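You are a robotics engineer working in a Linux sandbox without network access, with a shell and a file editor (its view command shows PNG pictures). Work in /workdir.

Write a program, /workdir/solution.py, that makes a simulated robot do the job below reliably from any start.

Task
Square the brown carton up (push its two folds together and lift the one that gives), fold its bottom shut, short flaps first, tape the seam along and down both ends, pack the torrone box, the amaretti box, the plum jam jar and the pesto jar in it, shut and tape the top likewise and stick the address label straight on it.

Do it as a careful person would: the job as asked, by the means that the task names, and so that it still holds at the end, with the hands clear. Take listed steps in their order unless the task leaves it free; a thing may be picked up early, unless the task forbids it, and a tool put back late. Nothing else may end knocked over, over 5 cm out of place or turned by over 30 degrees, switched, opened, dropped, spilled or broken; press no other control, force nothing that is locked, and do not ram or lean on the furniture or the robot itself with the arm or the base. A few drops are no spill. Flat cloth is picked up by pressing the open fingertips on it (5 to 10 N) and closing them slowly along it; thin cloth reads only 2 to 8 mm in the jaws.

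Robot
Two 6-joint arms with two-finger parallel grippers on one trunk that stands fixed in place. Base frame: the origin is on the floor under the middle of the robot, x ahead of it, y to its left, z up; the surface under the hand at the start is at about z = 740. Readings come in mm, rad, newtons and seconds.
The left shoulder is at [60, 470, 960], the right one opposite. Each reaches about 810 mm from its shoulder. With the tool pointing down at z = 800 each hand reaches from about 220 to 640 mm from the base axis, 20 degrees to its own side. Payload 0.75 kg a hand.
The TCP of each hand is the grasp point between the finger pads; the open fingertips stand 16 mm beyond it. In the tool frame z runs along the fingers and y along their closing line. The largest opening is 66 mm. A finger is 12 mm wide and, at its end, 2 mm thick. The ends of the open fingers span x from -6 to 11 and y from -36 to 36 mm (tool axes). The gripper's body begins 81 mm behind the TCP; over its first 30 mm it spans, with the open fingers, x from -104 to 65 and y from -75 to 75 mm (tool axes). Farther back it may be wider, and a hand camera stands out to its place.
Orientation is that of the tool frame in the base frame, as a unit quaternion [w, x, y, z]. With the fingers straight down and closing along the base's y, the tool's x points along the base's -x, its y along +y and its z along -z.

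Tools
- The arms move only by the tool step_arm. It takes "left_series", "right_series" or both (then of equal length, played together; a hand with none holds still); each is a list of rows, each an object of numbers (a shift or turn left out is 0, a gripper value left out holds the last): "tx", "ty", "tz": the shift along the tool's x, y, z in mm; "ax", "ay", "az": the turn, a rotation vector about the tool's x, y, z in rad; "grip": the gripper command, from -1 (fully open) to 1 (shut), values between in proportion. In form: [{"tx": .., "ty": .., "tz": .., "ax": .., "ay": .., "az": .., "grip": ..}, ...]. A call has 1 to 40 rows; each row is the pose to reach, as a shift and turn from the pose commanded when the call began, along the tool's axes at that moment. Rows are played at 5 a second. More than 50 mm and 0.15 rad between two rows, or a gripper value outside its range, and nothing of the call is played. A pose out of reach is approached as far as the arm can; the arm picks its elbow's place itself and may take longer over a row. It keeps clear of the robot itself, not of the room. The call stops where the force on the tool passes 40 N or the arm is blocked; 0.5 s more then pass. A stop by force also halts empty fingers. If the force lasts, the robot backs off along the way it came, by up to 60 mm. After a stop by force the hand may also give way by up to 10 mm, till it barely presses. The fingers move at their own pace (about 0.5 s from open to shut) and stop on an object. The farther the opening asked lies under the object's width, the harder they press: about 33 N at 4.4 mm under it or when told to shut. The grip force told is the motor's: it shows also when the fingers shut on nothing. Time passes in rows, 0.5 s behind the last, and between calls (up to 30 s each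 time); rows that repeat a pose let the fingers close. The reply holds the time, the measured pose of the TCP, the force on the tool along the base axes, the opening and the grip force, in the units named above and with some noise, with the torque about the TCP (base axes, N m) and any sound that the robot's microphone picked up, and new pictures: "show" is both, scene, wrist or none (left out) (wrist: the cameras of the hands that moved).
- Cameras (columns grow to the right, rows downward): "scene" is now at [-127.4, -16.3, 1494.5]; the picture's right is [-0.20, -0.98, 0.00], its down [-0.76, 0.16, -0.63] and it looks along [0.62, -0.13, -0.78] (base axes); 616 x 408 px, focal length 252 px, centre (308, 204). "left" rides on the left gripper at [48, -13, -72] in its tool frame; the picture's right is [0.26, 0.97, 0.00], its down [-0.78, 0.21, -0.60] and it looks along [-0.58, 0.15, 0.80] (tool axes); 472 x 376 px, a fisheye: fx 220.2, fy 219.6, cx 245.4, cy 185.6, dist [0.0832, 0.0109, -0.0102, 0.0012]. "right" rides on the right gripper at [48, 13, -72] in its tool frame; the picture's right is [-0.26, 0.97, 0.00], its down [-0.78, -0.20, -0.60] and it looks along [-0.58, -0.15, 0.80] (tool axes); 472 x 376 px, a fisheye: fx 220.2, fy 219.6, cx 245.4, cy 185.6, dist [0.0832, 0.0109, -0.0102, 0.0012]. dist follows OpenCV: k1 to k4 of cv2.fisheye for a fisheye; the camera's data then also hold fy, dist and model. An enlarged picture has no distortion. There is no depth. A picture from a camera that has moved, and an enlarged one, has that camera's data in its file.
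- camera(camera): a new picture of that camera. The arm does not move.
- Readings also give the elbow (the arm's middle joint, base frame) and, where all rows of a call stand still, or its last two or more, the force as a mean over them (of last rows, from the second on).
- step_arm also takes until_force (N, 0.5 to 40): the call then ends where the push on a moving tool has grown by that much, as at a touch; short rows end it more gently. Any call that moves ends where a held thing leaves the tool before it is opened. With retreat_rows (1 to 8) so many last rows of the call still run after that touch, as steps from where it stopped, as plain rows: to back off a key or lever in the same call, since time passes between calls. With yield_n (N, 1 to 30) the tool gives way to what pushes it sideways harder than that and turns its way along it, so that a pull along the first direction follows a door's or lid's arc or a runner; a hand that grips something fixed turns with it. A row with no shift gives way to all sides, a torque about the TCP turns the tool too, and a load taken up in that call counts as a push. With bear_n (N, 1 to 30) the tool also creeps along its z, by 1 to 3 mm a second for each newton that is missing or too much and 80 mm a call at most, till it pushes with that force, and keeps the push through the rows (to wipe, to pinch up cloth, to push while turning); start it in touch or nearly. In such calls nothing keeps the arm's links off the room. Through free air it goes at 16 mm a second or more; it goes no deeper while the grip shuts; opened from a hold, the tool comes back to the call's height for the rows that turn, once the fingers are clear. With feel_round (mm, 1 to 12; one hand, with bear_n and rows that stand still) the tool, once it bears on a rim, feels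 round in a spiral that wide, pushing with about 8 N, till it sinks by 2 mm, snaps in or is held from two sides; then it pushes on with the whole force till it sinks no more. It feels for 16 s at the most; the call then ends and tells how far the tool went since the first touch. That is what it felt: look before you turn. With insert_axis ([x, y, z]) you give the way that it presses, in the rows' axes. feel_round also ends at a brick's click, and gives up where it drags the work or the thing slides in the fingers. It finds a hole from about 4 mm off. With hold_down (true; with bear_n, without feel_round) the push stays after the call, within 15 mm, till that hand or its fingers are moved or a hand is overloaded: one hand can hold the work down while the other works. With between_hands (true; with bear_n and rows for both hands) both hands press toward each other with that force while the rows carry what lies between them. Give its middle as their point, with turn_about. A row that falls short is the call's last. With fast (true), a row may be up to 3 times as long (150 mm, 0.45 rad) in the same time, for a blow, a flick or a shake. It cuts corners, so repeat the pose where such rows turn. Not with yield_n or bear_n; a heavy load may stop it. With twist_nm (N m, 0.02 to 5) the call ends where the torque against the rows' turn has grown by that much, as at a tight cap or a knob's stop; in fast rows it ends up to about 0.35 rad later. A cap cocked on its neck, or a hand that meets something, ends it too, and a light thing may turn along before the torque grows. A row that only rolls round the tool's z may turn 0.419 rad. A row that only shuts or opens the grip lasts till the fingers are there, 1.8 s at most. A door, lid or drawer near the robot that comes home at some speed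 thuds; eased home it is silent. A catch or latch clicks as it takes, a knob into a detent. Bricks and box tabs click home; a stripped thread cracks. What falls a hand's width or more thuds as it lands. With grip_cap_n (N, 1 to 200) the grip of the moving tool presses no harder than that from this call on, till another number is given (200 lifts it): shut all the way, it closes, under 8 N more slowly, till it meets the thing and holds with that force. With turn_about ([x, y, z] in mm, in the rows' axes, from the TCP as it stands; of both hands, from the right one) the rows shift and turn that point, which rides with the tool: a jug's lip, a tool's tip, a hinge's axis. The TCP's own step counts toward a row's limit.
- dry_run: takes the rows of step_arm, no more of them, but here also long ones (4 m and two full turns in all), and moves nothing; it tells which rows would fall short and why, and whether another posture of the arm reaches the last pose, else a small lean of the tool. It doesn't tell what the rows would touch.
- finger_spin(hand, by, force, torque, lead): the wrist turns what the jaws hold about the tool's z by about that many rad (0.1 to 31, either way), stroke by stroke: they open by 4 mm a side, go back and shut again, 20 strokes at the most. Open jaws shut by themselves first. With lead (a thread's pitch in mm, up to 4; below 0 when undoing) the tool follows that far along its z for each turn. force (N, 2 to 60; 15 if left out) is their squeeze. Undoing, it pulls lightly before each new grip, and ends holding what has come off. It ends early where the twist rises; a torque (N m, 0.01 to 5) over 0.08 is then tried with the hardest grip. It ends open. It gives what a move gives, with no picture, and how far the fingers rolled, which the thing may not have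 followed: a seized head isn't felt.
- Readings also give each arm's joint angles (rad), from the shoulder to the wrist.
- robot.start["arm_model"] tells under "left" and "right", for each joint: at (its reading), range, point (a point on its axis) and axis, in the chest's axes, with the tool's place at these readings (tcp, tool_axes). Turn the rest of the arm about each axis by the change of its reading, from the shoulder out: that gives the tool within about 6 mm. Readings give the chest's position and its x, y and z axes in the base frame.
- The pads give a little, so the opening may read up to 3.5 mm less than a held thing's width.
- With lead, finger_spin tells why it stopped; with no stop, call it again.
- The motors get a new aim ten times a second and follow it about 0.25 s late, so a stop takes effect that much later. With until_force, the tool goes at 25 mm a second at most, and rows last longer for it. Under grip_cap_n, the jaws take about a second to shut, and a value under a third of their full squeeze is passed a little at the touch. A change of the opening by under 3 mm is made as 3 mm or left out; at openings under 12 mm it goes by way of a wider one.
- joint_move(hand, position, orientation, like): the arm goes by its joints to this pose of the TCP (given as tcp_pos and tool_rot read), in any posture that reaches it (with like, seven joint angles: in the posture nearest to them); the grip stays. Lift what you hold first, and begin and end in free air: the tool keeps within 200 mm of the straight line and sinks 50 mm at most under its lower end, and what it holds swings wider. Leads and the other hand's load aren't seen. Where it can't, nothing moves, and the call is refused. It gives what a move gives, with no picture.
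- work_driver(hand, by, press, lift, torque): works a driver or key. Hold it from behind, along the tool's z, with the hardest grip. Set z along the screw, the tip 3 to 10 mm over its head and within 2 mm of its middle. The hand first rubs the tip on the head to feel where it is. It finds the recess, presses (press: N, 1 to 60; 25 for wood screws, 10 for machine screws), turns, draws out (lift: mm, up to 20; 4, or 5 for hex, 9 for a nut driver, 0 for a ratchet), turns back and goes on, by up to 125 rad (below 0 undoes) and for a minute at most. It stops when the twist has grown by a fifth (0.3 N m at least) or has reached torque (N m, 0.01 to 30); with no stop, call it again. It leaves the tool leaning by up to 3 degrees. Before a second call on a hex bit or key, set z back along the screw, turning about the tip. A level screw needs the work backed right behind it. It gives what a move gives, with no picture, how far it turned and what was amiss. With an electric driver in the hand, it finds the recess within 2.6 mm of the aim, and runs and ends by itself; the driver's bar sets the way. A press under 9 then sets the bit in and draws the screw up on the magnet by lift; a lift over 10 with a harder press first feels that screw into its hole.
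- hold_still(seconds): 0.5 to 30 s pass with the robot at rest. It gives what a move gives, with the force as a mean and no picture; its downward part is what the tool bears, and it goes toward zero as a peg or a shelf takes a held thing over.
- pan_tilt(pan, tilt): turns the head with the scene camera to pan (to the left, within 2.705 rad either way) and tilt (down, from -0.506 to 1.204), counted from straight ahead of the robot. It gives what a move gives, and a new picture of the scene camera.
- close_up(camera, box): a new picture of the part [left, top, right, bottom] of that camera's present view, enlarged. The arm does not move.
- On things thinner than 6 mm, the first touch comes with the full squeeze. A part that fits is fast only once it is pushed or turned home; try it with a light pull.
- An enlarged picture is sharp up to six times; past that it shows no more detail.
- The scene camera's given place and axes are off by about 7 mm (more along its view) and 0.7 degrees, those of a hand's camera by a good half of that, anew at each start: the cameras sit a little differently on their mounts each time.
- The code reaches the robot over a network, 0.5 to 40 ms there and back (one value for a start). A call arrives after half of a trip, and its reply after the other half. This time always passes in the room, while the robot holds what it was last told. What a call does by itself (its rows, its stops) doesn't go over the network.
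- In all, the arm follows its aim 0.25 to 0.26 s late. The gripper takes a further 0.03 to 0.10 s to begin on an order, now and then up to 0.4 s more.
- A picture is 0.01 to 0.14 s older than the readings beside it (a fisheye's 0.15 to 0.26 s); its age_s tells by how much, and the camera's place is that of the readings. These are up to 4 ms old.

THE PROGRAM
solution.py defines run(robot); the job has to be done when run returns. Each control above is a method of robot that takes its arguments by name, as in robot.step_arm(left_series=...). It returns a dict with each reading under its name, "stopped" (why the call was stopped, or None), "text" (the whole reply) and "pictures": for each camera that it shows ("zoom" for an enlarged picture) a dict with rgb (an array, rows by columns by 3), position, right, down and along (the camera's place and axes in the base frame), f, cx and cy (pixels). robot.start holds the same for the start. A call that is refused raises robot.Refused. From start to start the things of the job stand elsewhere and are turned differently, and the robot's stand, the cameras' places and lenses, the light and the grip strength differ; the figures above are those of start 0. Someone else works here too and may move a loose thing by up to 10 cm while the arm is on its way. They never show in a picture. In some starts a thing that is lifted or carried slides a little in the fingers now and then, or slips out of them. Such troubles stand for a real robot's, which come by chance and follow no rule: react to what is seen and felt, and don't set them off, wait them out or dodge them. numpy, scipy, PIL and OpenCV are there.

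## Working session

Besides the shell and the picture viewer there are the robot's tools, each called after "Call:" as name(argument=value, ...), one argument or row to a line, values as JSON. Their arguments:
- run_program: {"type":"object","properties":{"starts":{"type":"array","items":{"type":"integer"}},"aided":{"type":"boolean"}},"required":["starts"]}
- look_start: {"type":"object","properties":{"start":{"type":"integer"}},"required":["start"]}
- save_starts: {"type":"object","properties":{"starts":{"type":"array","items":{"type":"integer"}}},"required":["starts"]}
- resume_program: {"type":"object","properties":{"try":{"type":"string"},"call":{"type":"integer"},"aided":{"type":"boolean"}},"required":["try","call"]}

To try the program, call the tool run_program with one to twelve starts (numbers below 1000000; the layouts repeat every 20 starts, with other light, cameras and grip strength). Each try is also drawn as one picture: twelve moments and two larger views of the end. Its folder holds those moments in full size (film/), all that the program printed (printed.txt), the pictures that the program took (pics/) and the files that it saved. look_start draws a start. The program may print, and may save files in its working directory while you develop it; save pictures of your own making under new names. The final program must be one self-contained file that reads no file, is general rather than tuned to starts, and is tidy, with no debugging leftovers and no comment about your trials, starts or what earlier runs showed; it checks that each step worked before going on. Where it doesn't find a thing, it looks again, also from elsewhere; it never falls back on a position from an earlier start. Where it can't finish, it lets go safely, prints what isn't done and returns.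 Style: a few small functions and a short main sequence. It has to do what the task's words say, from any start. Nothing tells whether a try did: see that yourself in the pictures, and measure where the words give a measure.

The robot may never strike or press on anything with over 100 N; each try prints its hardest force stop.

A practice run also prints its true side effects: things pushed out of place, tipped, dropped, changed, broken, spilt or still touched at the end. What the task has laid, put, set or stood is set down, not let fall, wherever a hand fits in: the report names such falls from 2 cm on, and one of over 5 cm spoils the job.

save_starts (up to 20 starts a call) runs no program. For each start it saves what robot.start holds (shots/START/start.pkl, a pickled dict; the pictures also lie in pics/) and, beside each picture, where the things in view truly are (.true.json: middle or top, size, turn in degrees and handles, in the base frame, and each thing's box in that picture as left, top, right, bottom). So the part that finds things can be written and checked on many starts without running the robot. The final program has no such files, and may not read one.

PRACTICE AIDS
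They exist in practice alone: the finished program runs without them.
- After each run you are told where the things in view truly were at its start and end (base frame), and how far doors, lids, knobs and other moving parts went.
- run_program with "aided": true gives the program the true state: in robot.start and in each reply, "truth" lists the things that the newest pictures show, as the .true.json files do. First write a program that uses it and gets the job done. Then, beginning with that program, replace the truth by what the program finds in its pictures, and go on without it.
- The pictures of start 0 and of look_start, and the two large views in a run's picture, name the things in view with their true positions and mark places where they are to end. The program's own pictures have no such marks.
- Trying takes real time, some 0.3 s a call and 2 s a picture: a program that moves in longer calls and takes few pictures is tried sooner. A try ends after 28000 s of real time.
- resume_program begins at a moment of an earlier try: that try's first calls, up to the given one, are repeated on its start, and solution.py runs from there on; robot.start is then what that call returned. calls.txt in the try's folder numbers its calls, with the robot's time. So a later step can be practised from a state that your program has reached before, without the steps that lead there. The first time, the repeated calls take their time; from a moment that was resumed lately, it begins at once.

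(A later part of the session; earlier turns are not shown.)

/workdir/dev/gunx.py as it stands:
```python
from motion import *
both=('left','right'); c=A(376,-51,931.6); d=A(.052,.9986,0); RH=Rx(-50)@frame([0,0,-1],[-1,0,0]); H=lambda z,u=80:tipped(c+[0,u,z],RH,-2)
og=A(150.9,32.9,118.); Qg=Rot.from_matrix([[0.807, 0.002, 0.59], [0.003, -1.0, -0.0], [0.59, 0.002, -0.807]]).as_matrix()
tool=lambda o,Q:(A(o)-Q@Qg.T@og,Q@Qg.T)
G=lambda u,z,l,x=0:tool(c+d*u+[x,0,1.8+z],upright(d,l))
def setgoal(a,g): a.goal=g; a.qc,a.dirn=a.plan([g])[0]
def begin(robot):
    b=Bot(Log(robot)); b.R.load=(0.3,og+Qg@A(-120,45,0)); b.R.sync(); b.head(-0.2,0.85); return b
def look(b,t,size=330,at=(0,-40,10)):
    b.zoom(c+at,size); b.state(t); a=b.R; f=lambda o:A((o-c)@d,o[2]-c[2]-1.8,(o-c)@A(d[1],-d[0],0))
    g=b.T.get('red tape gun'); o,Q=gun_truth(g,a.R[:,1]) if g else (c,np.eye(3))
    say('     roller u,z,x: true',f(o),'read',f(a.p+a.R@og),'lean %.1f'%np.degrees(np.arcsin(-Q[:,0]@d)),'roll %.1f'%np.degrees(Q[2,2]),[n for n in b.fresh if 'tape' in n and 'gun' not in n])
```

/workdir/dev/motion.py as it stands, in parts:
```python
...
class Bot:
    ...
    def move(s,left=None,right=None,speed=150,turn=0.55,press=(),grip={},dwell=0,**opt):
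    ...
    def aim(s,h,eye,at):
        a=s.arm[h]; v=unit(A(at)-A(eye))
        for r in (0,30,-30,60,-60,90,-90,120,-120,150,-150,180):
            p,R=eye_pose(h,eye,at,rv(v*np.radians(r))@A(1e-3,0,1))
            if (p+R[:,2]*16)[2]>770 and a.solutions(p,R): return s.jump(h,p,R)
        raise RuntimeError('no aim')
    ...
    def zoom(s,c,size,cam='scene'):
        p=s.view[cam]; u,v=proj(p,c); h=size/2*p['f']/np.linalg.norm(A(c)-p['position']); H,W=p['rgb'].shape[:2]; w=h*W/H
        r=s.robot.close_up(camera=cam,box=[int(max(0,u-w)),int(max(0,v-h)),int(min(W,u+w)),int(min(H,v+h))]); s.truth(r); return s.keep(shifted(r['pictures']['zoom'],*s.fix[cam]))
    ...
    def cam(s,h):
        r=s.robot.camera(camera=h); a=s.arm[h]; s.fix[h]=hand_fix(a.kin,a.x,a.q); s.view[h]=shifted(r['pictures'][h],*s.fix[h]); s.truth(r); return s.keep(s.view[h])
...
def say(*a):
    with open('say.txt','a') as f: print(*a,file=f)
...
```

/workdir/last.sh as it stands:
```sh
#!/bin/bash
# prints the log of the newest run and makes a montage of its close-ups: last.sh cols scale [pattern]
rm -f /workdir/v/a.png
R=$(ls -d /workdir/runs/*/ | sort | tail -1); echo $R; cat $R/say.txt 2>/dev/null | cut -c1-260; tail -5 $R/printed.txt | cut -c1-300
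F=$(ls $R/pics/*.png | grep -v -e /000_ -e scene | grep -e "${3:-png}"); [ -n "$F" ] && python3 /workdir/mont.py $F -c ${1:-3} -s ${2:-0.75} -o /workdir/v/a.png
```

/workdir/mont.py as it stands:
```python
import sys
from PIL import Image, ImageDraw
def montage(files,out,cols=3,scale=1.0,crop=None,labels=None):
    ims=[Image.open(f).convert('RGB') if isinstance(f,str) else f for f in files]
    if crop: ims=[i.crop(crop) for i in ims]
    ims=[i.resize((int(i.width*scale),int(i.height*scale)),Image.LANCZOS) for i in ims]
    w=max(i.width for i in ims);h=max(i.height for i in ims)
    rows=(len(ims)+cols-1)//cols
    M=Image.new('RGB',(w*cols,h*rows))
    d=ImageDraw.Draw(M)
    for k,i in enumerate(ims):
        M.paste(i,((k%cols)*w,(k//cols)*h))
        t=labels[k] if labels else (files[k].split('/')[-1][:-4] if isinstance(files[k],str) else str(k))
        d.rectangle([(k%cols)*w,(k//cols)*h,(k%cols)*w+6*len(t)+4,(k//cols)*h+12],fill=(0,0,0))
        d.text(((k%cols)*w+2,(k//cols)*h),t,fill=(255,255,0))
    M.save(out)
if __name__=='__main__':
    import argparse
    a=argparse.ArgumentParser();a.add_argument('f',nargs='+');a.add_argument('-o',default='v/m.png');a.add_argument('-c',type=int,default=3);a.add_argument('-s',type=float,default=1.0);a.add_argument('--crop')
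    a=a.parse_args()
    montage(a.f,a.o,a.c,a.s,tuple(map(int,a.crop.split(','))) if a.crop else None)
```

```bash
cd /workdir; ./last.sh 2 1.0; tail -4 runs/046*/calls.txt
```

```text
/workdir/runs/046_start14/
touch t280 C [295 -43 876] -93.0 90 kBf=90 kw=92 fBf=90 lBf=94 ltf=0 lw=88 rBf=95 rw=88 FL [ 0. -0. 17.] FR [-3. -9. -7.]
     roller u,z,x: true [-131.7  -56.5    8.1] read [-126.2  -53.1    8. ] lean -6.7 roll -0.2 []
up t283 C [295 -43 876] -93.0 90 kBf=90 kw=92 fBf=90 ftf=0 lBf=94 ltf=0 lw=88 rBf=95 FL [ 0.  1. 18.] FR [ 1. -3. -9.]
     roller u,z,x: true [-129.7   -7.4    8. ] read [-126.2   -4.9    6.8] lean -6.7 roll -0.8 []
corner t285 C [295 -43 876] -93.0 90 kBf=90 kw=92 fBf=90 ftf=0 lBf=94 ltf=0 lw=88 rBf=95 FL [ 0.  0. 16.] FR [ -3. -10.  -4.]
     roller u,z,x: true [-126.3    5.    10.2] read [-110.8   10.2   13. ] lean 1.8 roll -0.2 []
top t290 C [294 -43 876] -93.0 90 kBf=90 kw=92 fBf=90 ftf=1 lBf=94 ltf=0 lw=88 rBf=95 FL [ 0. -1. 17.] FR [ -3. -10.  -4.]
     roller u,z,x: true [-22.1  11.5   2.9] read [-26.4  15.7   7.8] lean 8.7 roll 0.0 []
176 285.2 s step_arm
177 285.2 s close_up
178 289.9 s step_arm
179 290.0 s close_up
```

View /workdir/v/a.png

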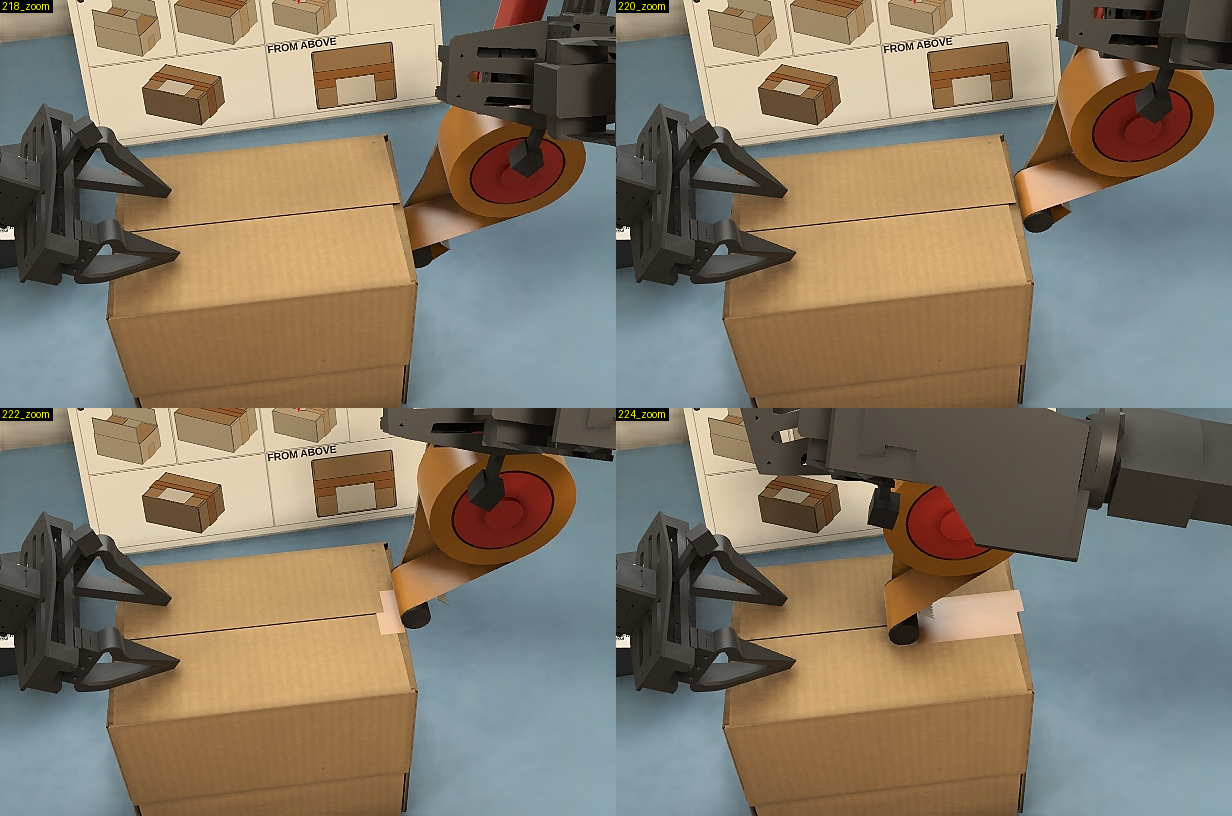

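```bash
cd /workdir; ls runs/046*/film; python3 -c "
from PIL import Image
im=Image.open('runs/046_start14/film.png'); print(im.size); w,h=im.size; im.crop((0,int(h*0.55),w,h)).save('v/a.png')"
```

```text
00_246s.png
01_246s.png
02_260s.png
03_260s.png
04_260s.png
05_275s.png
06_275s.png
07_277s.png
08_277s.png
09_277s.png
10_290s.png
11_290s.png
(1280, 1000)
```

View /workdir/v/a.png

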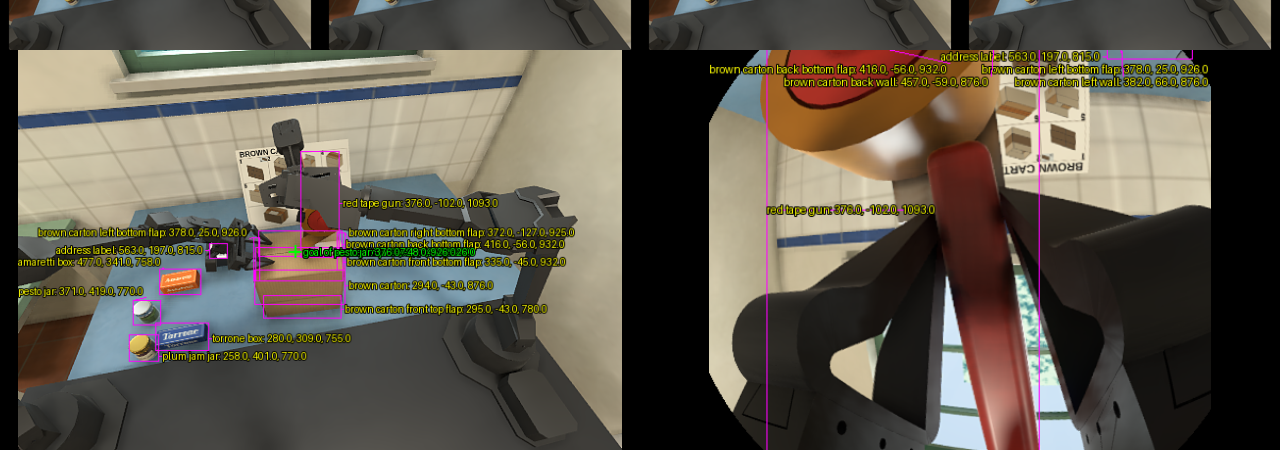

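```bash
cd /workdir
cat > solution.py <<'E'
import sys; sys.path.insert(0,'/workdir/dev')
from gunx import *
def run(robot):
    b=begin(robot); setgoal(b.L,H(-13)); setgoal(b.R,G(-30,4,10))
    m=lambda w,**k:b.move(right=w,press=('right',),**{'speed':30,**k})
    b.move([H(30,100),H(100,250)]); b.aim('left',(560,330,1000),c+[0,110,-30]); say(b.L.p,b.L.q)
    def lk(t): look(b,t); b.cam('left'); b.zoom(c+[0,110,0],300,'left')
    lk('free')
    m([G(100,4,45)]); lk('end')
    m([G(118,4,50),G(126,0,50),G(127,-10,50)]); lk('corner')
    m([G(127,-55,50)]); lk('down')
E
python3 dev/fake.py 046_start14 178; cat /tmp/fake_start14/say.txt | head -1
```

```text
[513.6 262.4 972.7] [0.1 1.1 1.  1.7 2.1 0.9]Traceback (most recent call last):
  File "/workdir/dev/fake.py", line 40, in <module>
    F=Fake(start,n,list(T.values())); runpy.run_path('/workdir/solution.py')['run'](F); print('fake ok',F.n,'calls %.0f s'%F.t)
                                      ~~~~~~~~~~~~~~~~~~~~~~~~~~~~~~~~~~~~~~~~~~~~~^^^
  File "/workdir/solution.py", line 9, in run
    m([G(100,4,45)]); lk('end')
    ~^^^^^^^^^^^^^^^
  File "/workdir/solution.py", line 5, in <lambda>
    m=lambda w,**k:b.move(right=w,press=('right',),**{'speed':30,**k})
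                   ~~~~~~^^^^^^^^^^^^^^^^^^^^^^^^^^^^^^^^^^^^^^^^^^^^^
  File "/workdir/dev/motion.py", line 89, in move
    plans={h:s.arm[h].plan(P[h]) for h in P}; N=len(next(iter(P.values())))
             ~~~~~~~~~~~~~^^^^^^
  File "/workdir/dev/motion.py", line 45, in plan
    if e>3: raise RuntimeError(f'unreachable {s.side} {p} {e:.1f} {q1.round(2).tolist()}')
            ^^^^^^^^^^^^^^^^^^^^^^^^^^^^^^^^^^^^^^^^^^^^^^^^^^^^^^^^^^^^^^^^^^^^^^^^^^^^^^
RuntimeError: unreachable right [ 372.6    3.  1119.4] 17.8 [1.27, 0.86, 0.29, -1.02, 1.84, 0.76]
```

```bash
cd /workdir; cat > solution.py <<'E'
import sys; sys.path.insert(0,'/workdir/dev')
from gunx import *
def run(robot):
    b=begin(robot); setgoal(b.L,H(-13)); setgoal(b.R,G(-30,4,10))
    m=lambda w,**k:b.move(right=w,press=('right',),**{'speed':30,**k})
    b.move([H(30,100),H(100,250)]); b.aim('left',(560,150,1020),c+[0,-30,20]); say(b.L.p,b.L.q)
    def lk(t): look(b,t); b.cam('left'); b.zoom(c+[0,-30,20],230,'left'); say(b.last['text'][-300:].replace('\n',' | ') if 0 else '')
    lk('free')
    m([G(-20,35,10)]); lk('lift')
    m([G(30,40,10)]); lk('ahead')
    m([G(30,4,10)]); lk('down')
E
python3 dev/fake.py 046_start14 178; cat /tmp/fake_start14/say.txt | head -1
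```

```text
fake ok 18 calls 10 s
[506.7  80.  997.5] [0.4 1.  1.  1.9 1.7 1.4]
```

Call:
resume_program(
  try="046_start14",
  call=178,
  aided=true,
)

```text
start 14: the program crashed; ended at 294 s after 3 calls; force stops 0; side effects: gift gun is still touched; picture: runs/047_start14/film.png
truly, at the start (base frame, mm): brown carton middle [395.0, -20.0, 742.0], turned -90.0 degrees; torrone box middle [360.0, 195.0, 755.0], turned -89.0 degrees; brown carton inside top [345.0, -20.0, 823.0], turned -90.0 degrees; amaretti box middle [443.0, 190.0, 758.0], turned -89.0 degrees; plum jam jar middle [271.0, 140.0, 770.0], turned -75.0 degrees; pesto jar middle [370.0, 320.0, 770.0], turned 120.0 degrees; address label middle [555.0, 190.0, 815.0], turned -90.0 degrees; brown carton left bottom flap middle [303.0, 15.0, 748.0], turned to 0.0 degrees (shut 90.0, open 0.0); brown carton front bottom flap middle [299.0, -20.0, 742.0], turned to 0.0 degrees (shut 90.0, open 0.0); brown carton back bottom flap middle [299.0, -180.0, 751.0], turned to 0.0 degrees (shut 90.0, open 0.0); brown carton left wall middle [395.0, 15.0, 748.0], turned to 2.0 degrees (shut 90.0, open 0.0); brown carton back wall middle [395.0, -180.0, 751.0], turned to 178.0 degrees (shut 90.0, open 0.0); brown carton left top flap middle [487.0, 15.0, 748.0], turned to 0.0 degrees (shut 90.0, open 0.0); brown carton front top flap middle [491.0, -20.0, 742.0], turned to 0.0 degrees (shut 90.0, open 0.0); label feeder middle [581.0, 190.0, 777.0], turned -90.0 degrees; brown carton back top flap middle [491.0, -180.0, 751.0], turned to 0.0 degrees (shut 90.0, open 0.0)
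truly, at the end (base frame, mm): brown carton middle [294.0, -43.0, 876.0], turned -93.0 degrees; torrone box middle [280.0, 309.0, 755.0], turned -89.0 degrees; brown carton inside top [376.0, -48.0, 926.0], turned -93.0 degrees; amaretti box middle [477.0, 341.0, 758.0], turned -88.0 degrees; plum jam jar middle [258.0, 401.0, 770.0], turned -77.0 degrees; pesto jar middle [371.0, 419.0, 770.0], turned 120.0 degrees; address label middle [563.0, 197.0, 815.0], turned -101.0 degrees; red tape gun middle [376.0, -101.0, 1093.0], turned -94.0 degrees; brown carton left wall middle [382.0, 66.0, 876.0], turned to 87.6 degrees (shut 90.0, open 0.0); brown carton left bottom flap middle [378.0, 25.0, 926.0], turned to 93.5 degrees (shut 90.0, open 0.0); brown carton front bottom flap middle [335.0, -45.0, 932.0], turned to 90.4 degrees (shut 90.0, open 0.0); brown carton back bottom flap middle [416.0, -56.0, 932.0], turned to 90.4 degrees (shut 90.0, open 0.0); brown carton right bottom flap middle [372.0, -127.0, 925.0], turned to 94.7 degrees (shut 90.0, open 0.0); brown carton back wall middle [457.0, -59.0, 876.0], turned to 92.4 degrees (shut 90.0, open 0.0); brown carton right wall middle [369.0, -168.0, 876.0], turned to 87.6 degrees (shut 90.0, open 0.0); brown carton left top flap middle [382.0, 66.0, 784.0], turned to 0.0 degrees (shut 90.0, open 0.0)
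truly, parts that move: brown carton left bottom flap turns from 90 (shut) to 0 (open) degrees: 0 at the start, 0 to 93.5 on the way, 93.5 at the end; brown carton front bottom flap turns from 90 (shut) to 0 (open) degrees: 0 at the start, 0 to 90.4 on the way, 90.4 at the end; brown carton back bottom flap turns from 90 (shut) to 0 (open) degrees: 0 at the start, 0 to 90.4 on the way, 90.4 at the end; brown carton left wall turns from 90 (shut) to 0 (open) degrees: 2 at the start, 2 to 87.6 on the way, 87.6 at the end; brown carton back wall turns from 90 (shut) to 0 (open) degrees: 178 at the start, 92.4 to 178 on the way, 92.4 at the end; brown carton left top flap turns from 90 (shut) to 0 (open) degrees: 0 at the start, 0 to 0 on the way, 0 at the end; brown carton front top flap turns from 90 (shut) to 0 (open) degrees: 0 at the start, 0 to 1 on the way, 1 at the end; brown carton back top flap turns from 90 (shut) to 0 (open) degrees: 0 at the start, 0 to 0 on the way, 0 at the end
Traceback (most recent call last):
  File "solution.py", line 6, in run
    b.move([H(30,100),H(100,250)]); b.aim('left',(560,150,1020),c+[0,-30,20]); say(b.L.p,b.L.q)
                                    ~~~~~^^^^^^^^^^^^^^^^^^^^^^^^^^^^^^^^^^^^
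  File "/workdir/dev/motion.py", line 104, in aim
    if (p+R[:,2]*16)[2]>770 and a.solutions(p,R): return s.jump(h,p,R)
                                                         ~~~~~~^^^^^^^
  File "/workdir/dev/motion.py", line 79, in jump
    s.read(s.robot.joint_move(hand=h,position=list(pc),orientation=R2q(Rc),like=list(np.insert(qc,2,0))))
           ~~~~~~~~~~~~~~~~~~^^^^^^^^^^^^^^^^^^^^^^^^^^^^^^^^^^^^^^^^^^^^^^^^^^^^^^^^^^^^^^^^^^^^^^^^^^^
  File "/workdir/dev/base.py", line 58, in call
    r=getattr(s.r,name)(**kw); s.put(name,kw,r); return r
Refused: it found no way there; nothing moved
```

```bash
cd /workdir; ./last.sh 4 0.75 zoom
```

```text
/workdir/runs/047_start14/
           ~~~~~~~~~~~~^^
Refused: it found no way there; nothing moved
```

View /workdir/v/a.png

```text
The path /workdir/v/a.png does not exist. Please provide a valid path.
```

```bash
cd /workdir; sed -i "s/(560,150,1020)/(520,260,1060)/" solution.py; python3 dev/fake.py 046_start14 178; cat /tmp/fake_start14/say.txt | head -1
```

```text
fake ok 18 calls 10 s
[ 489.5  183.8 1034. ] [0.2 0.8 1.3 1.8 1.9 0.8]
```

Call:
resume_program(
  try="046_start14",
  call=178,
  aided=true,
)

```text
start 14: the program crashed; ended at 294 s after 3 calls; force stops 0; side effects: gift gun is still touched; picture: runs/048_start14/film.png
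truly, at the start (base frame, mm): brown carton middle [395.0, -20.0, 742.0], turned -90.0 degrees; torrone box middle [360.0, 195.0, 755.0], turned -89.0 degrees; brown carton inside top [345.0, -20.0, 823.0], turned -90.0 degrees; amaretti box middle [443.0, 190.0, 758.0], turned -89.0 degrees; plum jam jar middle [271.0, 140.0, 770.0], turned -75.0 degrees; pesto jar middle [370.0, 320.0, 770.0], turned 120.0 degrees; address label middle [555.0, 190.0, 815.0], turned -90.0 degrees; brown carton left bottom flap middle [303.0, 15.0, 748.0], turned to 0.0 degrees (shut 90.0, open 0.0); brown carton front bottom flap middle [299.0, -20.0, 742.0], turned to 0.0 degrees (shut 90.0, open 0.0); brown carton back bottom flap middle [299.0, -180.0, 751.0], turned to 0.0 degrees (shut 90.0, open 0.0); brown carton left wall middle [395.0, 15.0, 748.0], turned to 2.0 degrees (shut 90.0, open 0.0); brown carton back wall middle [395.0, -180.0, 751.0], turned to 178.0 degrees (shut 90.0, open 0.0); brown carton left top flap middle [487.0, 15.0, 748.0], turned to 0.0 degrees (shut 90.0, open 0.0); brown carton front top flap middle [491.0, -20.0, 742.0], turned to 0.0 degrees (shut 90.0, open 0.0); label feeder middle [581.0, 190.0, 777.0], turned -90.0 degrees; brown carton back top flap middle [491.0, -180.0, 751.0], turned to 0.0 degrees (shut 90.0, open 0.0)
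truly, at the end (base frame, mm): brown carton middle [294.0, -43.0, 876.0], turned -93.0 degrees; torrone box middle [280.0, 309.0, 755.0], turned -89.0 degrees; brown carton inside top [376.0, -48.0, 926.0], turned -93.0 degrees; amaretti box middle [477.0, 341.0, 758.0], turned -88.0 degrees; plum jam jar middle [258.0, 401.0, 770.0], turned -77.0 degrees; pesto jar middle [371.0, 419.0, 770.0], turned 120.0 degrees; address label middle [563.0, 197.0, 815.0], turned -101.0 degrees; red tape gun middle [376.0, -101.0, 1093.0], turned -94.0 degrees; brown carton left wall middle [382.0, 66.0, 876.0], turned to 87.6 degrees (shut 90.0, open 0.0); brown carton left bottom flap middle [378.0, 25.0, 926.0], turned to 93.5 degrees (shut 90.0, open 0.0); brown carton front bottom flap middle [335.0, -45.0, 932.0], turned to 90.4 degrees (shut 90.0, open 0.0); brown carton back bottom flap middle [416.0, -56.0, 932.0], turned to 90.4 degrees (shut 90.0, open 0.0); brown carton right bottom flap middle [372.0, -127.0, 925.0], turned to 94.7 degrees (shut 90.0, open 0.0); brown carton back wall middle [457.0, -59.0, 876.0], turned to 92.4 degrees (shut 90.0, open 0.0); brown carton right wall middle [369.0, -168.0, 876.0], turned to 87.6 degrees (shut 90.0, open 0.0); brown carton left top flap middle [382.0, 66.0, 784.0], turned to 0.0 degrees (shut 90.0, open 0.0)
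truly, parts that move: brown carton left bottom flap turns from 90 (shut) to 0 (open) degrees: 0 at the start, 0 to 93.5 on the way, 93.5 at the end; brown carton front bottom flap turns from 90 (shut) to 0 (open) degrees: 0 at the start, 0 to 90.4 on the way, 90.4 at the end; brown carton back bottom flap turns from 90 (shut) to 0 (open) degrees: 0 at the start, 0 to 90.4 on the way, 90.4 at the end; brown carton left wall turns from 90 (shut) to 0 (open) degrees: 2 at the start, 2 to 87.6 on the way, 87.6 at the end; brown carton back wall turns from 90 (shut) to 0 (open) degrees: 178 at the start, 92.4 to 178 on the way, 92.4 at the end; brown carton left top flap turns from 90 (shut) to 0 (open) degrees: 0 at the start, 0 to 0 on the way, 0 at the end; brown carton front top flap turns from 90 (shut) to 0 (open) degrees: 0 at the start, 0 to 1 on the way, 1 at the end; brown carton back top flap turns from 90 (shut) to 0 (open) degrees: 0 at the start, 0 to 0 on the way, 0 at the end
Traceback (most recent call last):
  File "solution.py", line 6, in run
    b.move([H(30,100),H(100,250)]); b.aim('left',(520,260,1060),c+[0,-30,20]); say(b.L.p,b.L.q)
                                    ~~~~~^^^^^^^^^^^^^^^^^^^^^^^^^^^^^^^^^^^^
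  File "/workdir/dev/motion.py", line 104, in aim
    if (p+R[:,2]*16)[2]>770 and a.solutions(p,R): return s.jump(h,p,R)
                                                         ~~~~~~^^^^^^^
  File "/workdir/dev/motion.py", line 79, in jump
    s.read(s.robot.joint_move(hand=h,position=list(pc),orientation=R2q(Rc),like=list(np.insert(qc,2,0))))
           ~~~~~~~~~~~~~~~~~~^^^^^^^^^^^^^^^^^^^^^^^^^^^^^^^^^^^^^^^^^^^^^^^^^^^^^^^^^^^^^^^^^^^^^^^^^^^
  File "/workdir/dev/base.py", line 58, in call
    r=getattr(s.r,name)(**kw); s.put(name,kw,r); return r
Refused: it found no way there; nothing moved
```

```bash
cd /workdir; ./last.sh 4 0.75 zoom
```

```text
/workdir/runs/048_start14/
           ~~~~~~~~~~~~^^
Refused: it found no way there; nothing moved
```

View /workdir/v/a.png

```text
The path /workdir/v/a.png does not exist. Please provide a valid path.
```

```bash
cd /workdir; sed -i "s/b.move(\[H(30,100),H(100,250)\]); b.aim('left',(520,260,1060),c+\[0,-30,20\])/b.move([H(30,100),(c+[100,200,90],Rz(-25)@Rx(-30)@RH)])/" solution.py; python3 dev/fake.py 046_start14 178; cat /tmp/fake_start14/say.txt | head -1
```

```text
fake ok 17 calls 8 s
[ 478.2  150.2 1031.6] [0.3 0.7 1.3 1.4 1.6 1.2]
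```

Call:
resume_program(
  try="046_start14",
  call=178,
  aided=true,
)

```text
start 14: the program ran to its end; ended at 300 s after 17 calls; force stops 0; side effects: gift gun is still touched; picture: runs/049_start14/film.png
truly, at the start (base frame, mm): brown carton middle [395.0, -20.0, 742.0], turned -90.0 degrees; torrone box middle [360.0, 195.0, 755.0], turned -89.0 degrees; brown carton inside top [345.0, -20.0, 823.0], turned -90.0 degrees; amaretti box middle [443.0, 190.0, 758.0], turned -89.0 degrees; plum jam jar middle [271.0, 140.0, 770.0], turned -75.0 degrees; pesto jar middle [370.0, 320.0, 770.0], turned 120.0 degrees; address label middle [555.0, 190.0, 815.0], turned -90.0 degrees; brown carton left bottom flap middle [303.0, 15.0, 748.0], turned to 0.0 degrees (shut 90.0, open 0.0); brown carton front bottom flap middle [299.0, -20.0, 742.0], turned to 0.0 degrees (shut 90.0, open 0.0); brown carton back bottom flap middle [299.0, -180.0, 751.0], turned to 0.0 degrees (shut 90.0, open 0.0); brown carton left wall middle [395.0, 15.0, 748.0], turned to 2.0 degrees (shut 90.0, open 0.0); brown carton back wall middle [395.0, -180.0, 751.0], turned to 178.0 degrees (shut 90.0, open 0.0); brown carton left top flap middle [487.0, 15.0, 748.0], turned to 0.0 degrees (shut 90.0, open 0.0); brown carton front top flap middle [491.0, -20.0, 742.0], turned to 0.0 degrees (shut 90.0, open 0.0); label feeder middle [581.0, 190.0, 777.0], turned -90.0 degrees; brown carton back top flap middle [491.0, -180.0, 751.0], turned to 0.0 degrees (shut 90.0, open 0.0)
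truly, at the end (base frame, mm): brown carton middle [294.0, -43.0, 876.0], turned -93.0 degrees; torrone box middle [280.0, 309.0, 755.0], turned -89.0 degrees; brown carton inside top [376.0, -48.0, 926.0], turned -93.0 degrees; amaretti box middle [477.0, 341.0, 758.0], turned -88.0 degrees; plum jam jar middle [258.0, 401.0, 770.0], turned -77.0 degrees; pesto jar middle [371.0, 419.0, 770.0], turned 120.0 degrees; address label middle [563.0, 197.0, 815.0], turned -101.0 degrees; red tape gun middle [376.0, -37.0, 1093.0], turned -94.0 degrees; brown carton left bottom flap middle [378.0, 25.0, 926.0], turned to 93.5 degrees (shut 90.0, open 0.0); brown carton left wall middle [382.0, 66.0, 876.0], turned to 87.6 degrees (shut 90.0, open 0.0); brown carton front bottom flap middle [335.0, -45.0, 932.0], turned to 90.4 degrees (shut 90.0, open 0.0); brown carton back bottom flap middle [416.0, -56.0, 932.0], turned to 90.4 degrees (shut 90.0, open 0.0); brown carton back wall middle [457.0, -59.0, 876.0], turned to 92.4 degrees (shut 90.0, open 0.0); brown carton right bottom flap middle [372.0, -127.0, 925.0], turned to 94.7 degrees (shut 90.0, open 0.0); brown carton left top flap middle [382.0, 66.0, 784.0], turned to 0.0 degrees (shut 90.0, open 0.0); label feeder middle [581.0, 190.0, 777.0], turned -90.0 degrees
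truly, parts that move: brown carton left bottom flap turns from 90 (shut) to 0 (open) degrees: 0 at the start, 0 to 93.5 on the way, 93.5 at the end; brown carton front bottom flap turns from 90 (shut) to 0 (open) degrees: 0 at the start, 0 to 90.4 on the way, 90.4 at the end; brown carton back bottom flap turns from 90 (shut) to 0 (open) degrees: 0 at the start, 0 to 90.4 on the way, 90.4 at the end; brown carton left wall turns from 90 (shut) to 0 (open) degrees: 2 at the start, 2 to 87.6 on the way, 87.6 at the end; brown carton back wall turns from 90 (shut) to 0 (open) degrees: 178 at the start, 92.4 to 178 on the way, 92.4 at the end; brown carton left top flap turns from 90 (shut) to 0 (open) degrees: 0 at the start, 0 to 0 on the way, 0 at the end; brown carton front top flap turns from 90 (shut) to 0 (open) degrees: 0 at the start, 0 to 1 on the way, 1 at the end; brown carton back top flap turns from 90 (shut) to 0 (open) degrees: 0 at the start, 0 to 0 on the way, 0 at the end
```

```bash
cd /workdir; ./last.sh 4 0.75 zoom
```

```text
/workdir/runs/049_start14/
[ 475.7  150.9 1004.1] [0.3 0.7 1.3 1.3 1.6 1.2]
free t293 C [294 -43 876] -93.0 90 kBf=90 kw=92 fBf=90 lBf=94 ltf=0 lw=88 rBf=95 FL [-8.  2.  1.] FR [-2. -7. -4.]
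     roller u,z,x: true [-21.1  11.5   2.9] read [-25.6  15.7   7.8] lean 8.7 roll 0.0 []

lift t295 C [294 -43 876] -93.0 90 kBf=90 kw=92 fBf=90 lBf=94 ltf=0 lw=88 rBf=95 FL [-9.  2.  1.] FR [ -4. -11. -11.]
     roller u,z,x: true [-10.7  33.9  -2.1] read [-13.7  38.6   2.8] lean 10.1 roll 0.8 []

ahead t298 C [294 -43 876] -93.0 90 kBf=90 kw=92 fBf=90 lBf=94 ltf=0 lw=88 rBf=95 FL [-8.  2. -1.] FR [-2. -4. -4.]
     roller u,z,x: true [42.4 39.2 -0.5] read [35.8 43.4  3.5] lean 9.3 roll 0.3 []

down t299 C [294 -43 876] -93.0 90 kBf=90 kw=92 fBf=90 lBf=94 ltf=0 lw=88 rBf=95 FL [-8.  1.  1.] FR [ 5. 14.  6.]
     roller u,z,x: true [41.4 11.2 -1.3] read [38.1 15.8  4.3] lean 9.3 roll 0.2 []
```

View /workdir/v/a.png

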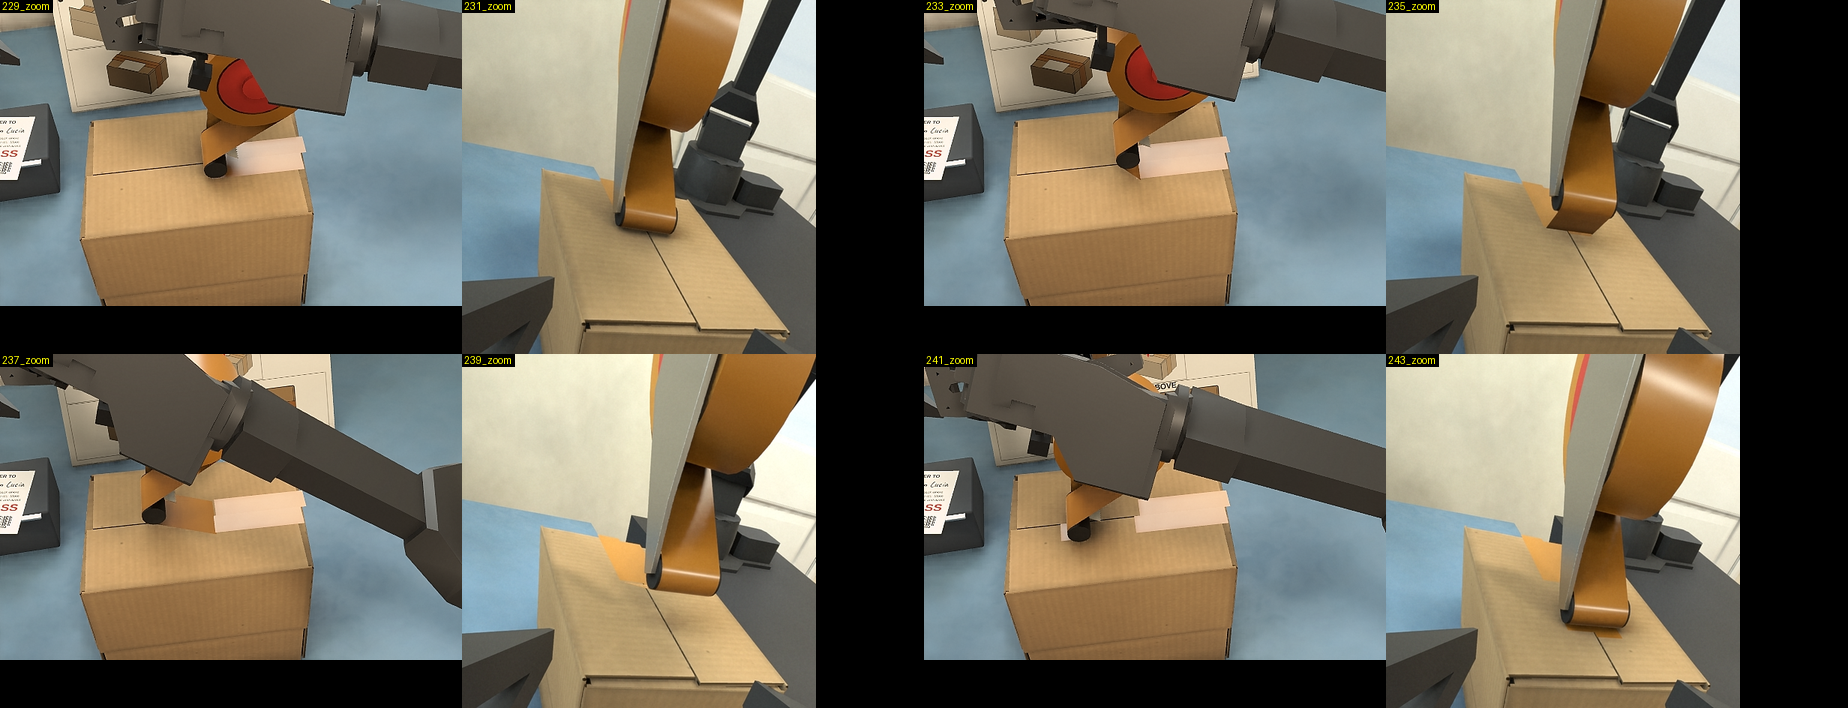

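```bash
cd /workdir; tail -5 runs/049*/calls.txt; cat > solution.py <<'E'
import sys; sys.path.insert(0,'/workdir/dev')
from gunx import *
def run(robot):
    b=begin(robot); setgoal(b.R,G(30,4,10))
    m=lambda w,**k:b.move(right=w,press=('right',),**{'speed':30,**k})
    def lk(t): look(b,t,300,(0,0,20))
    m([G(-40,4,-10)]); lk('back')
    m([G(60,4,-25)]); lk('fwd')
    m([G(60,4,-45)]); lk('45')
    m([G(60,4,-58)]); lk('58')
    m([G(60,60,-50)]); lk('up')
    m([G(-100,80,-30),G(-260,60,-10),G(-270,-110,-10,-20)],speed=120); lk('away'); b.cam('right'); b.zoom(c+[0,-118,-30],200,'right')
E
python3 dev/fake.py 049_start14 192
```

```text
191 297.7 s close_up
192 299.4 s step_arm
193 299.5 s close_up
194 299.5 s camera
195 299.5 s close_upTraceback (most recent call last):
  File "/workdir/dev/fake.py", line 40, in <module>
    F=Fake(start,n,list(T.values())); runpy.run_path('/workdir/solution.py')['run'](F); print('fake ok',F.n,'calls %.0f s'%F.t)
                                      ~~~~~~~~~~~~~~~~~~~~~~~~~~~~~~~~~~~~~~~~~~~~~^^^
  File "/workdir/solution.py", line 10, in run
    m([G(60,4,-58)]); lk('58')
    ~^^^^^^^^^^^^^^^
  File "/workdir/solution.py", line 5, in <lambda>
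    m=lambda w,**k:b.move(right=w,press=('right',),**{'speed':30,**k})
                   ~~~~~~^^^^^^^^^^^^^^^^^^^^^^^^^^^^^^^^^^^^^^^^^^^^^
  File "/workdir/dev/motion.py", line 89, in move
    plans={h:s.arm[h].plan(P[h]) for h in P}; N=len(next(iter(P.values())))
             ~~~~~~~~~~~~~^^^^^^
  File "/workdir/dev/motion.py", line 45, in plan
    if e>3: raise RuntimeError(f'unreachable {s.side} {p} {e:.1f} {q1.round(2).tolist()}')
            ^^^^^^^^^^^^^^^^^^^^^^^^^^^^^^^^^^^^^^^^^^^^^^^^^^^^^^^^^^^^^^^^^^^^^^^^^^^^^^
RuntimeError: unreachable right [ 364.1 -159.5 1030.7] 4.3 [1.0, -0.14, 2.28, -1.82, 0.54, 3.03]
```

```bash
cd /workdir; sed -i "s/G(60,4,-58)/G(60,2,-54)/" solution.py; python3 dev/fake.py 049_start14 192
```

```text
Traceback (most recent call last):
  File "/workdir/dev/fake.py", line 40, in <module>
    F=Fake(start,n,list(T.values())); runpy.run_path('/workdir/solution.py')['run'](F); print('fake ok',F.n,'calls %.0f s'%F.t)
                                      ~~~~~~~~~~~~~~~~~~~~~~~~~~~~~~~~~~~~~~~~~~~~~^^^
  File "/workdir/solution.py", line 10, in run
    m([G(60,2,-54)]); lk('58')
    ~^^^^^^^^^^^^^^^
  File "/workdir/solution.py", line 5, in <lambda>
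    m=lambda w,**k:b.move(right=w,press=('right',),**{'speed':30,**k})
                   ~~~~~~^^^^^^^^^^^^^^^^^^^^^^^^^^^^^^^^^^^^^^^^^^^^^
  File "/workdir/dev/motion.py", line 89, in move
    plans={h:s.arm[h].plan(P[h]) for h in P}; N=len(next(iter(P.values())))
             ~~~~~~~~~~~~~^^^^^^
  File "/workdir/dev/motion.py", line 45, in plan
    if e>3: raise RuntimeError(f'unreachable {s.side} {p} {e:.1f} {q1.round(2).tolist()}')
            ^^^^^^^^^^^^^^^^^^^^^^^^^^^^^^^^^^^^^^^^^^^^^^^^^^^^^^^^^^^^^^^^^^^^^^^^^^^^^^
RuntimeError: unreachable right [ 364.  -161.9 1026.5] 20.6 [1.0, -0.14, 2.3, -1.89, 0.54, 3.03]
```

```bash
cd /workdir; sed -i "s/^G=lambda u,z,l,x=0:tool(c+d\*u+\[x,0,1.8+z\],upright(d,l))/G=lambda u,z,l,x=0,w=0:tool(c+d*u+[x,0,1.8+z],upright(Rz(w)@d,l))/" dev/gunx.py; sed -i "s/G(60,2,-54)/G(60,2,-58,0,20)/; s/G(60,4,-45)/G(60,4,-42,0,20)/; s/G(60,60,-50)/G(60,60,-50,0,20)/" solution.py; python3 dev/fake.py 049_start14 192
```

```text
fake ok 15 calls 21 s
```

Call:
resume_program(
  try="049_start14",
  call=192,
  aided=true,
)

```text
start 14: the program ran to its end; ended at 318 s after 15 calls; force stops 0; side effects: gift gun is still touched; picture: runs/050_start14/film.png
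truly, at the start (base frame, mm): brown carton middle [395.0, -20.0, 742.0], turned -90.0 degrees; torrone box middle [360.0, 195.0, 755.0], turned -89.0 degrees; brown carton inside top [345.0, -20.0, 823.0], turned -90.0 degrees; amaretti box middle [443.0, 190.0, 758.0], turned -89.0 degrees; plum jam jar middle [271.0, 140.0, 770.0], turned -75.0 degrees; pesto jar middle [370.0, 320.0, 770.0], turned 120.0 degrees; address label middle [555.0, 190.0, 815.0], turned -90.0 degrees; brown carton left bottom flap middle [303.0, 15.0, 748.0], turned to 0.0 degrees (shut 90.0, open 0.0); brown carton front bottom flap middle [299.0, -20.0, 742.0], turned to 0.0 degrees (shut 90.0, open 0.0); brown carton back bottom flap middle [299.0, -180.0, 751.0], turned to 0.0 degrees (shut 90.0, open 0.0); brown carton left wall middle [395.0, 15.0, 748.0], turned to 2.0 degrees (shut 90.0, open 0.0); brown carton back wall middle [395.0, -180.0, 751.0], turned to 178.0 degrees (shut 90.0, open 0.0); brown carton left top flap middle [487.0, 15.0, 748.0], turned to 0.0 degrees (shut 90.0, open 0.0); brown carton front top flap middle [491.0, -20.0, 742.0], turned to 0.0 degrees (shut 90.0, open 0.0); label feeder middle [581.0, 190.0, 777.0], turned -90.0 degrees; brown carton back top flap middle [491.0, -180.0, 751.0], turned to 0.0 degrees (shut 90.0, open 0.0)
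truly, at the end (base frame, mm): brown carton middle [294.0, -43.0, 876.0], turned -93.0 degrees; torrone box middle [280.0, 309.0, 755.0], turned -89.0 degrees; brown carton inside top [375.0, -48.0, 926.0], turned -93.0 degrees; amaretti box middle [477.0, 341.0, 758.0], turned -88.0 degrees; plum jam jar middle [258.0, 401.0, 770.0], turned -77.0 degrees; pesto jar middle [371.0, 419.0, 770.0], turned 120.0 degrees; address label middle [563.0, 197.0, 815.0], turned -101.0 degrees; red tape gun middle [332.0, -389.0, 939.0], turned 71.0 degrees; brown carton left bottom flap middle [378.0, 25.0, 926.0], turned to 93.5 degrees (shut 90.0, open 0.0); brown carton left wall middle [382.0, 66.0, 876.0], turned to 87.6 degrees (shut 90.0, open 0.0); brown carton back bottom flap middle [416.0, -56.0, 932.0], turned to 90.4 degrees (shut 90.0, open 0.0); brown carton right wall middle [368.0, -167.0, 876.0], turned to 87.6 degrees (shut 90.0, open 0.0); brown carton back wall middle [456.0, -59.0, 876.0], turned to 92.4 degrees (shut 90.0, open 0.0); brown carton front bottom flap middle [334.0, -45.0, 932.0], turned to 90.3 degrees (shut 90.0, open 0.0); brown carton left top flap middle [382.0, 66.0, 784.0], turned to 0.0 degrees (shut 90.0, open 0.0); label feeder middle [581.0, 190.0, 777.0], turned -90.0 degrees
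truly, parts that move: brown carton left bottom flap turns from 90 (shut) to 0 (open) degrees: 0 at the start, 0 to 93.5 on the way, 93.5 at the end; brown carton front bottom flap turns from 90 (shut) to 0 (open) degrees: 0 at the start, 0 to 90.4 on the way, 90.3 at the end; brown carton back bottom flap turns from 90 (shut) to 0 (open) degrees: 0 at the start, 0 to 90.4 on the way, 90.4 at the end; brown carton left wall turns from 90 (shut) to 0 (open) degrees: 2 at the start, 2 to 87.6 on the way, 87.6 at the end; brown carton back wall turns from 90 (shut) to 0 (open) degrees: 178 at the start, 92.4 to 178 on the way, 92.4 at the end; brown carton left top flap turns from 90 (shut) to 0 (open) degrees: 0 at the start, 0 to 0 on the way, 0 at the end; brown carton front top flap turns from 90 (shut) to 0 (open) degrees: 0 at the start, 0 to 1 on the way, 1 at the end; brown carton back top flap turns from 90 (shut) to 0 (open) degrees: 0 at the start, 0 to 0 on the way, 0 at the end
```

```bash
cd /workdir; ./last.sh 4 0.75 zoom
```

```text
/workdir/runs/050_start14/
back t306 C [294 -43 876] -93.0 90 kBf=90 kw=92 fBf=90 lBf=94 ltf=0 lw=88 rBf=95 rw=88 FL [-4.  1.  1.] FR [ 3.  8. -1.]
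     roller u,z,x: true [-27.3  10.8  -2.8] read [-31.5  14.5   1. ] lean -10.9 roll 0.0 []
fwd t308 C [294 -43 876] -93.0 90 kBf=90 kw=92 fBf=90 lBf=94 ltf=0 lw=88 rBf=95 rw=88 FL [-5.  1.  1.] FR [-2. -6. -2.]
     roller u,z,x: true [70.1 11.5 -3.9] read [64.7 13.9  1.3] lean -26.1 roll 0.6 []
45 t311 C [294 -43 876] -93.0 90 kBf=90 kw=92 fBf=90 lBf=94 ltf=0 lw=88 rBf=95 rw=88 FL [-4.  2.  1.] FR [-0.  1.  2.]
     roller u,z,x: true [71.8 15.4 -6.7] read [68.6 16.7  0.1] lean -38.4 roll -0.3 []
  ! right hand out of reach, approached as far as the arm can row 2 (row 2: the arm can't take that pose from this posture; short by 2.0 mm and 0.052 rad)
58 t312 C [294 -43 876] -93.0 90 kBf=90 kw=92 fBf=90 lBf=94 ltf=0 lw=88 rBf=95 rw=88 FL [-4.  1.  1.] FR [-1.  0.  3.]
     roller u,z,x: true [72.6 18.2 -9. ] read [72.5 20.6  0.8] lean -39.4 roll -0.1 []
  ! right hand out of reach, approached as far as the arm can row 1 (row 1: the arm can't take that pose from this posture; short by 11.0 mm and 0.052 rad)
up t313 C [294 -43 876] -93.0 90 kBf=90 kw=92 fBf=90 lBf=94 ltf=0 lw=88 rBf=95 rw=88 FL [-4.  1.  0.] FR [-2. -1. -0.]
     roller u,z,x: true [73.1 17.8 -6.4] read [71.7 20.6  2.4] lean -39.6 roll -0.4 []
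away t318 C [294 -43 876] -93.0 90 kBf=90 kw=92 fBf=90 lBf=94 ltf=0 lw=88 rw=88 FL [-3.  1.  1.] FR [-0.  1. -0.]
     roller u,z,x: true [-284.2 -133.7  -26.8] read [-287.  -129.8  -32.3] lean -1.9 roll -0.7 []
```

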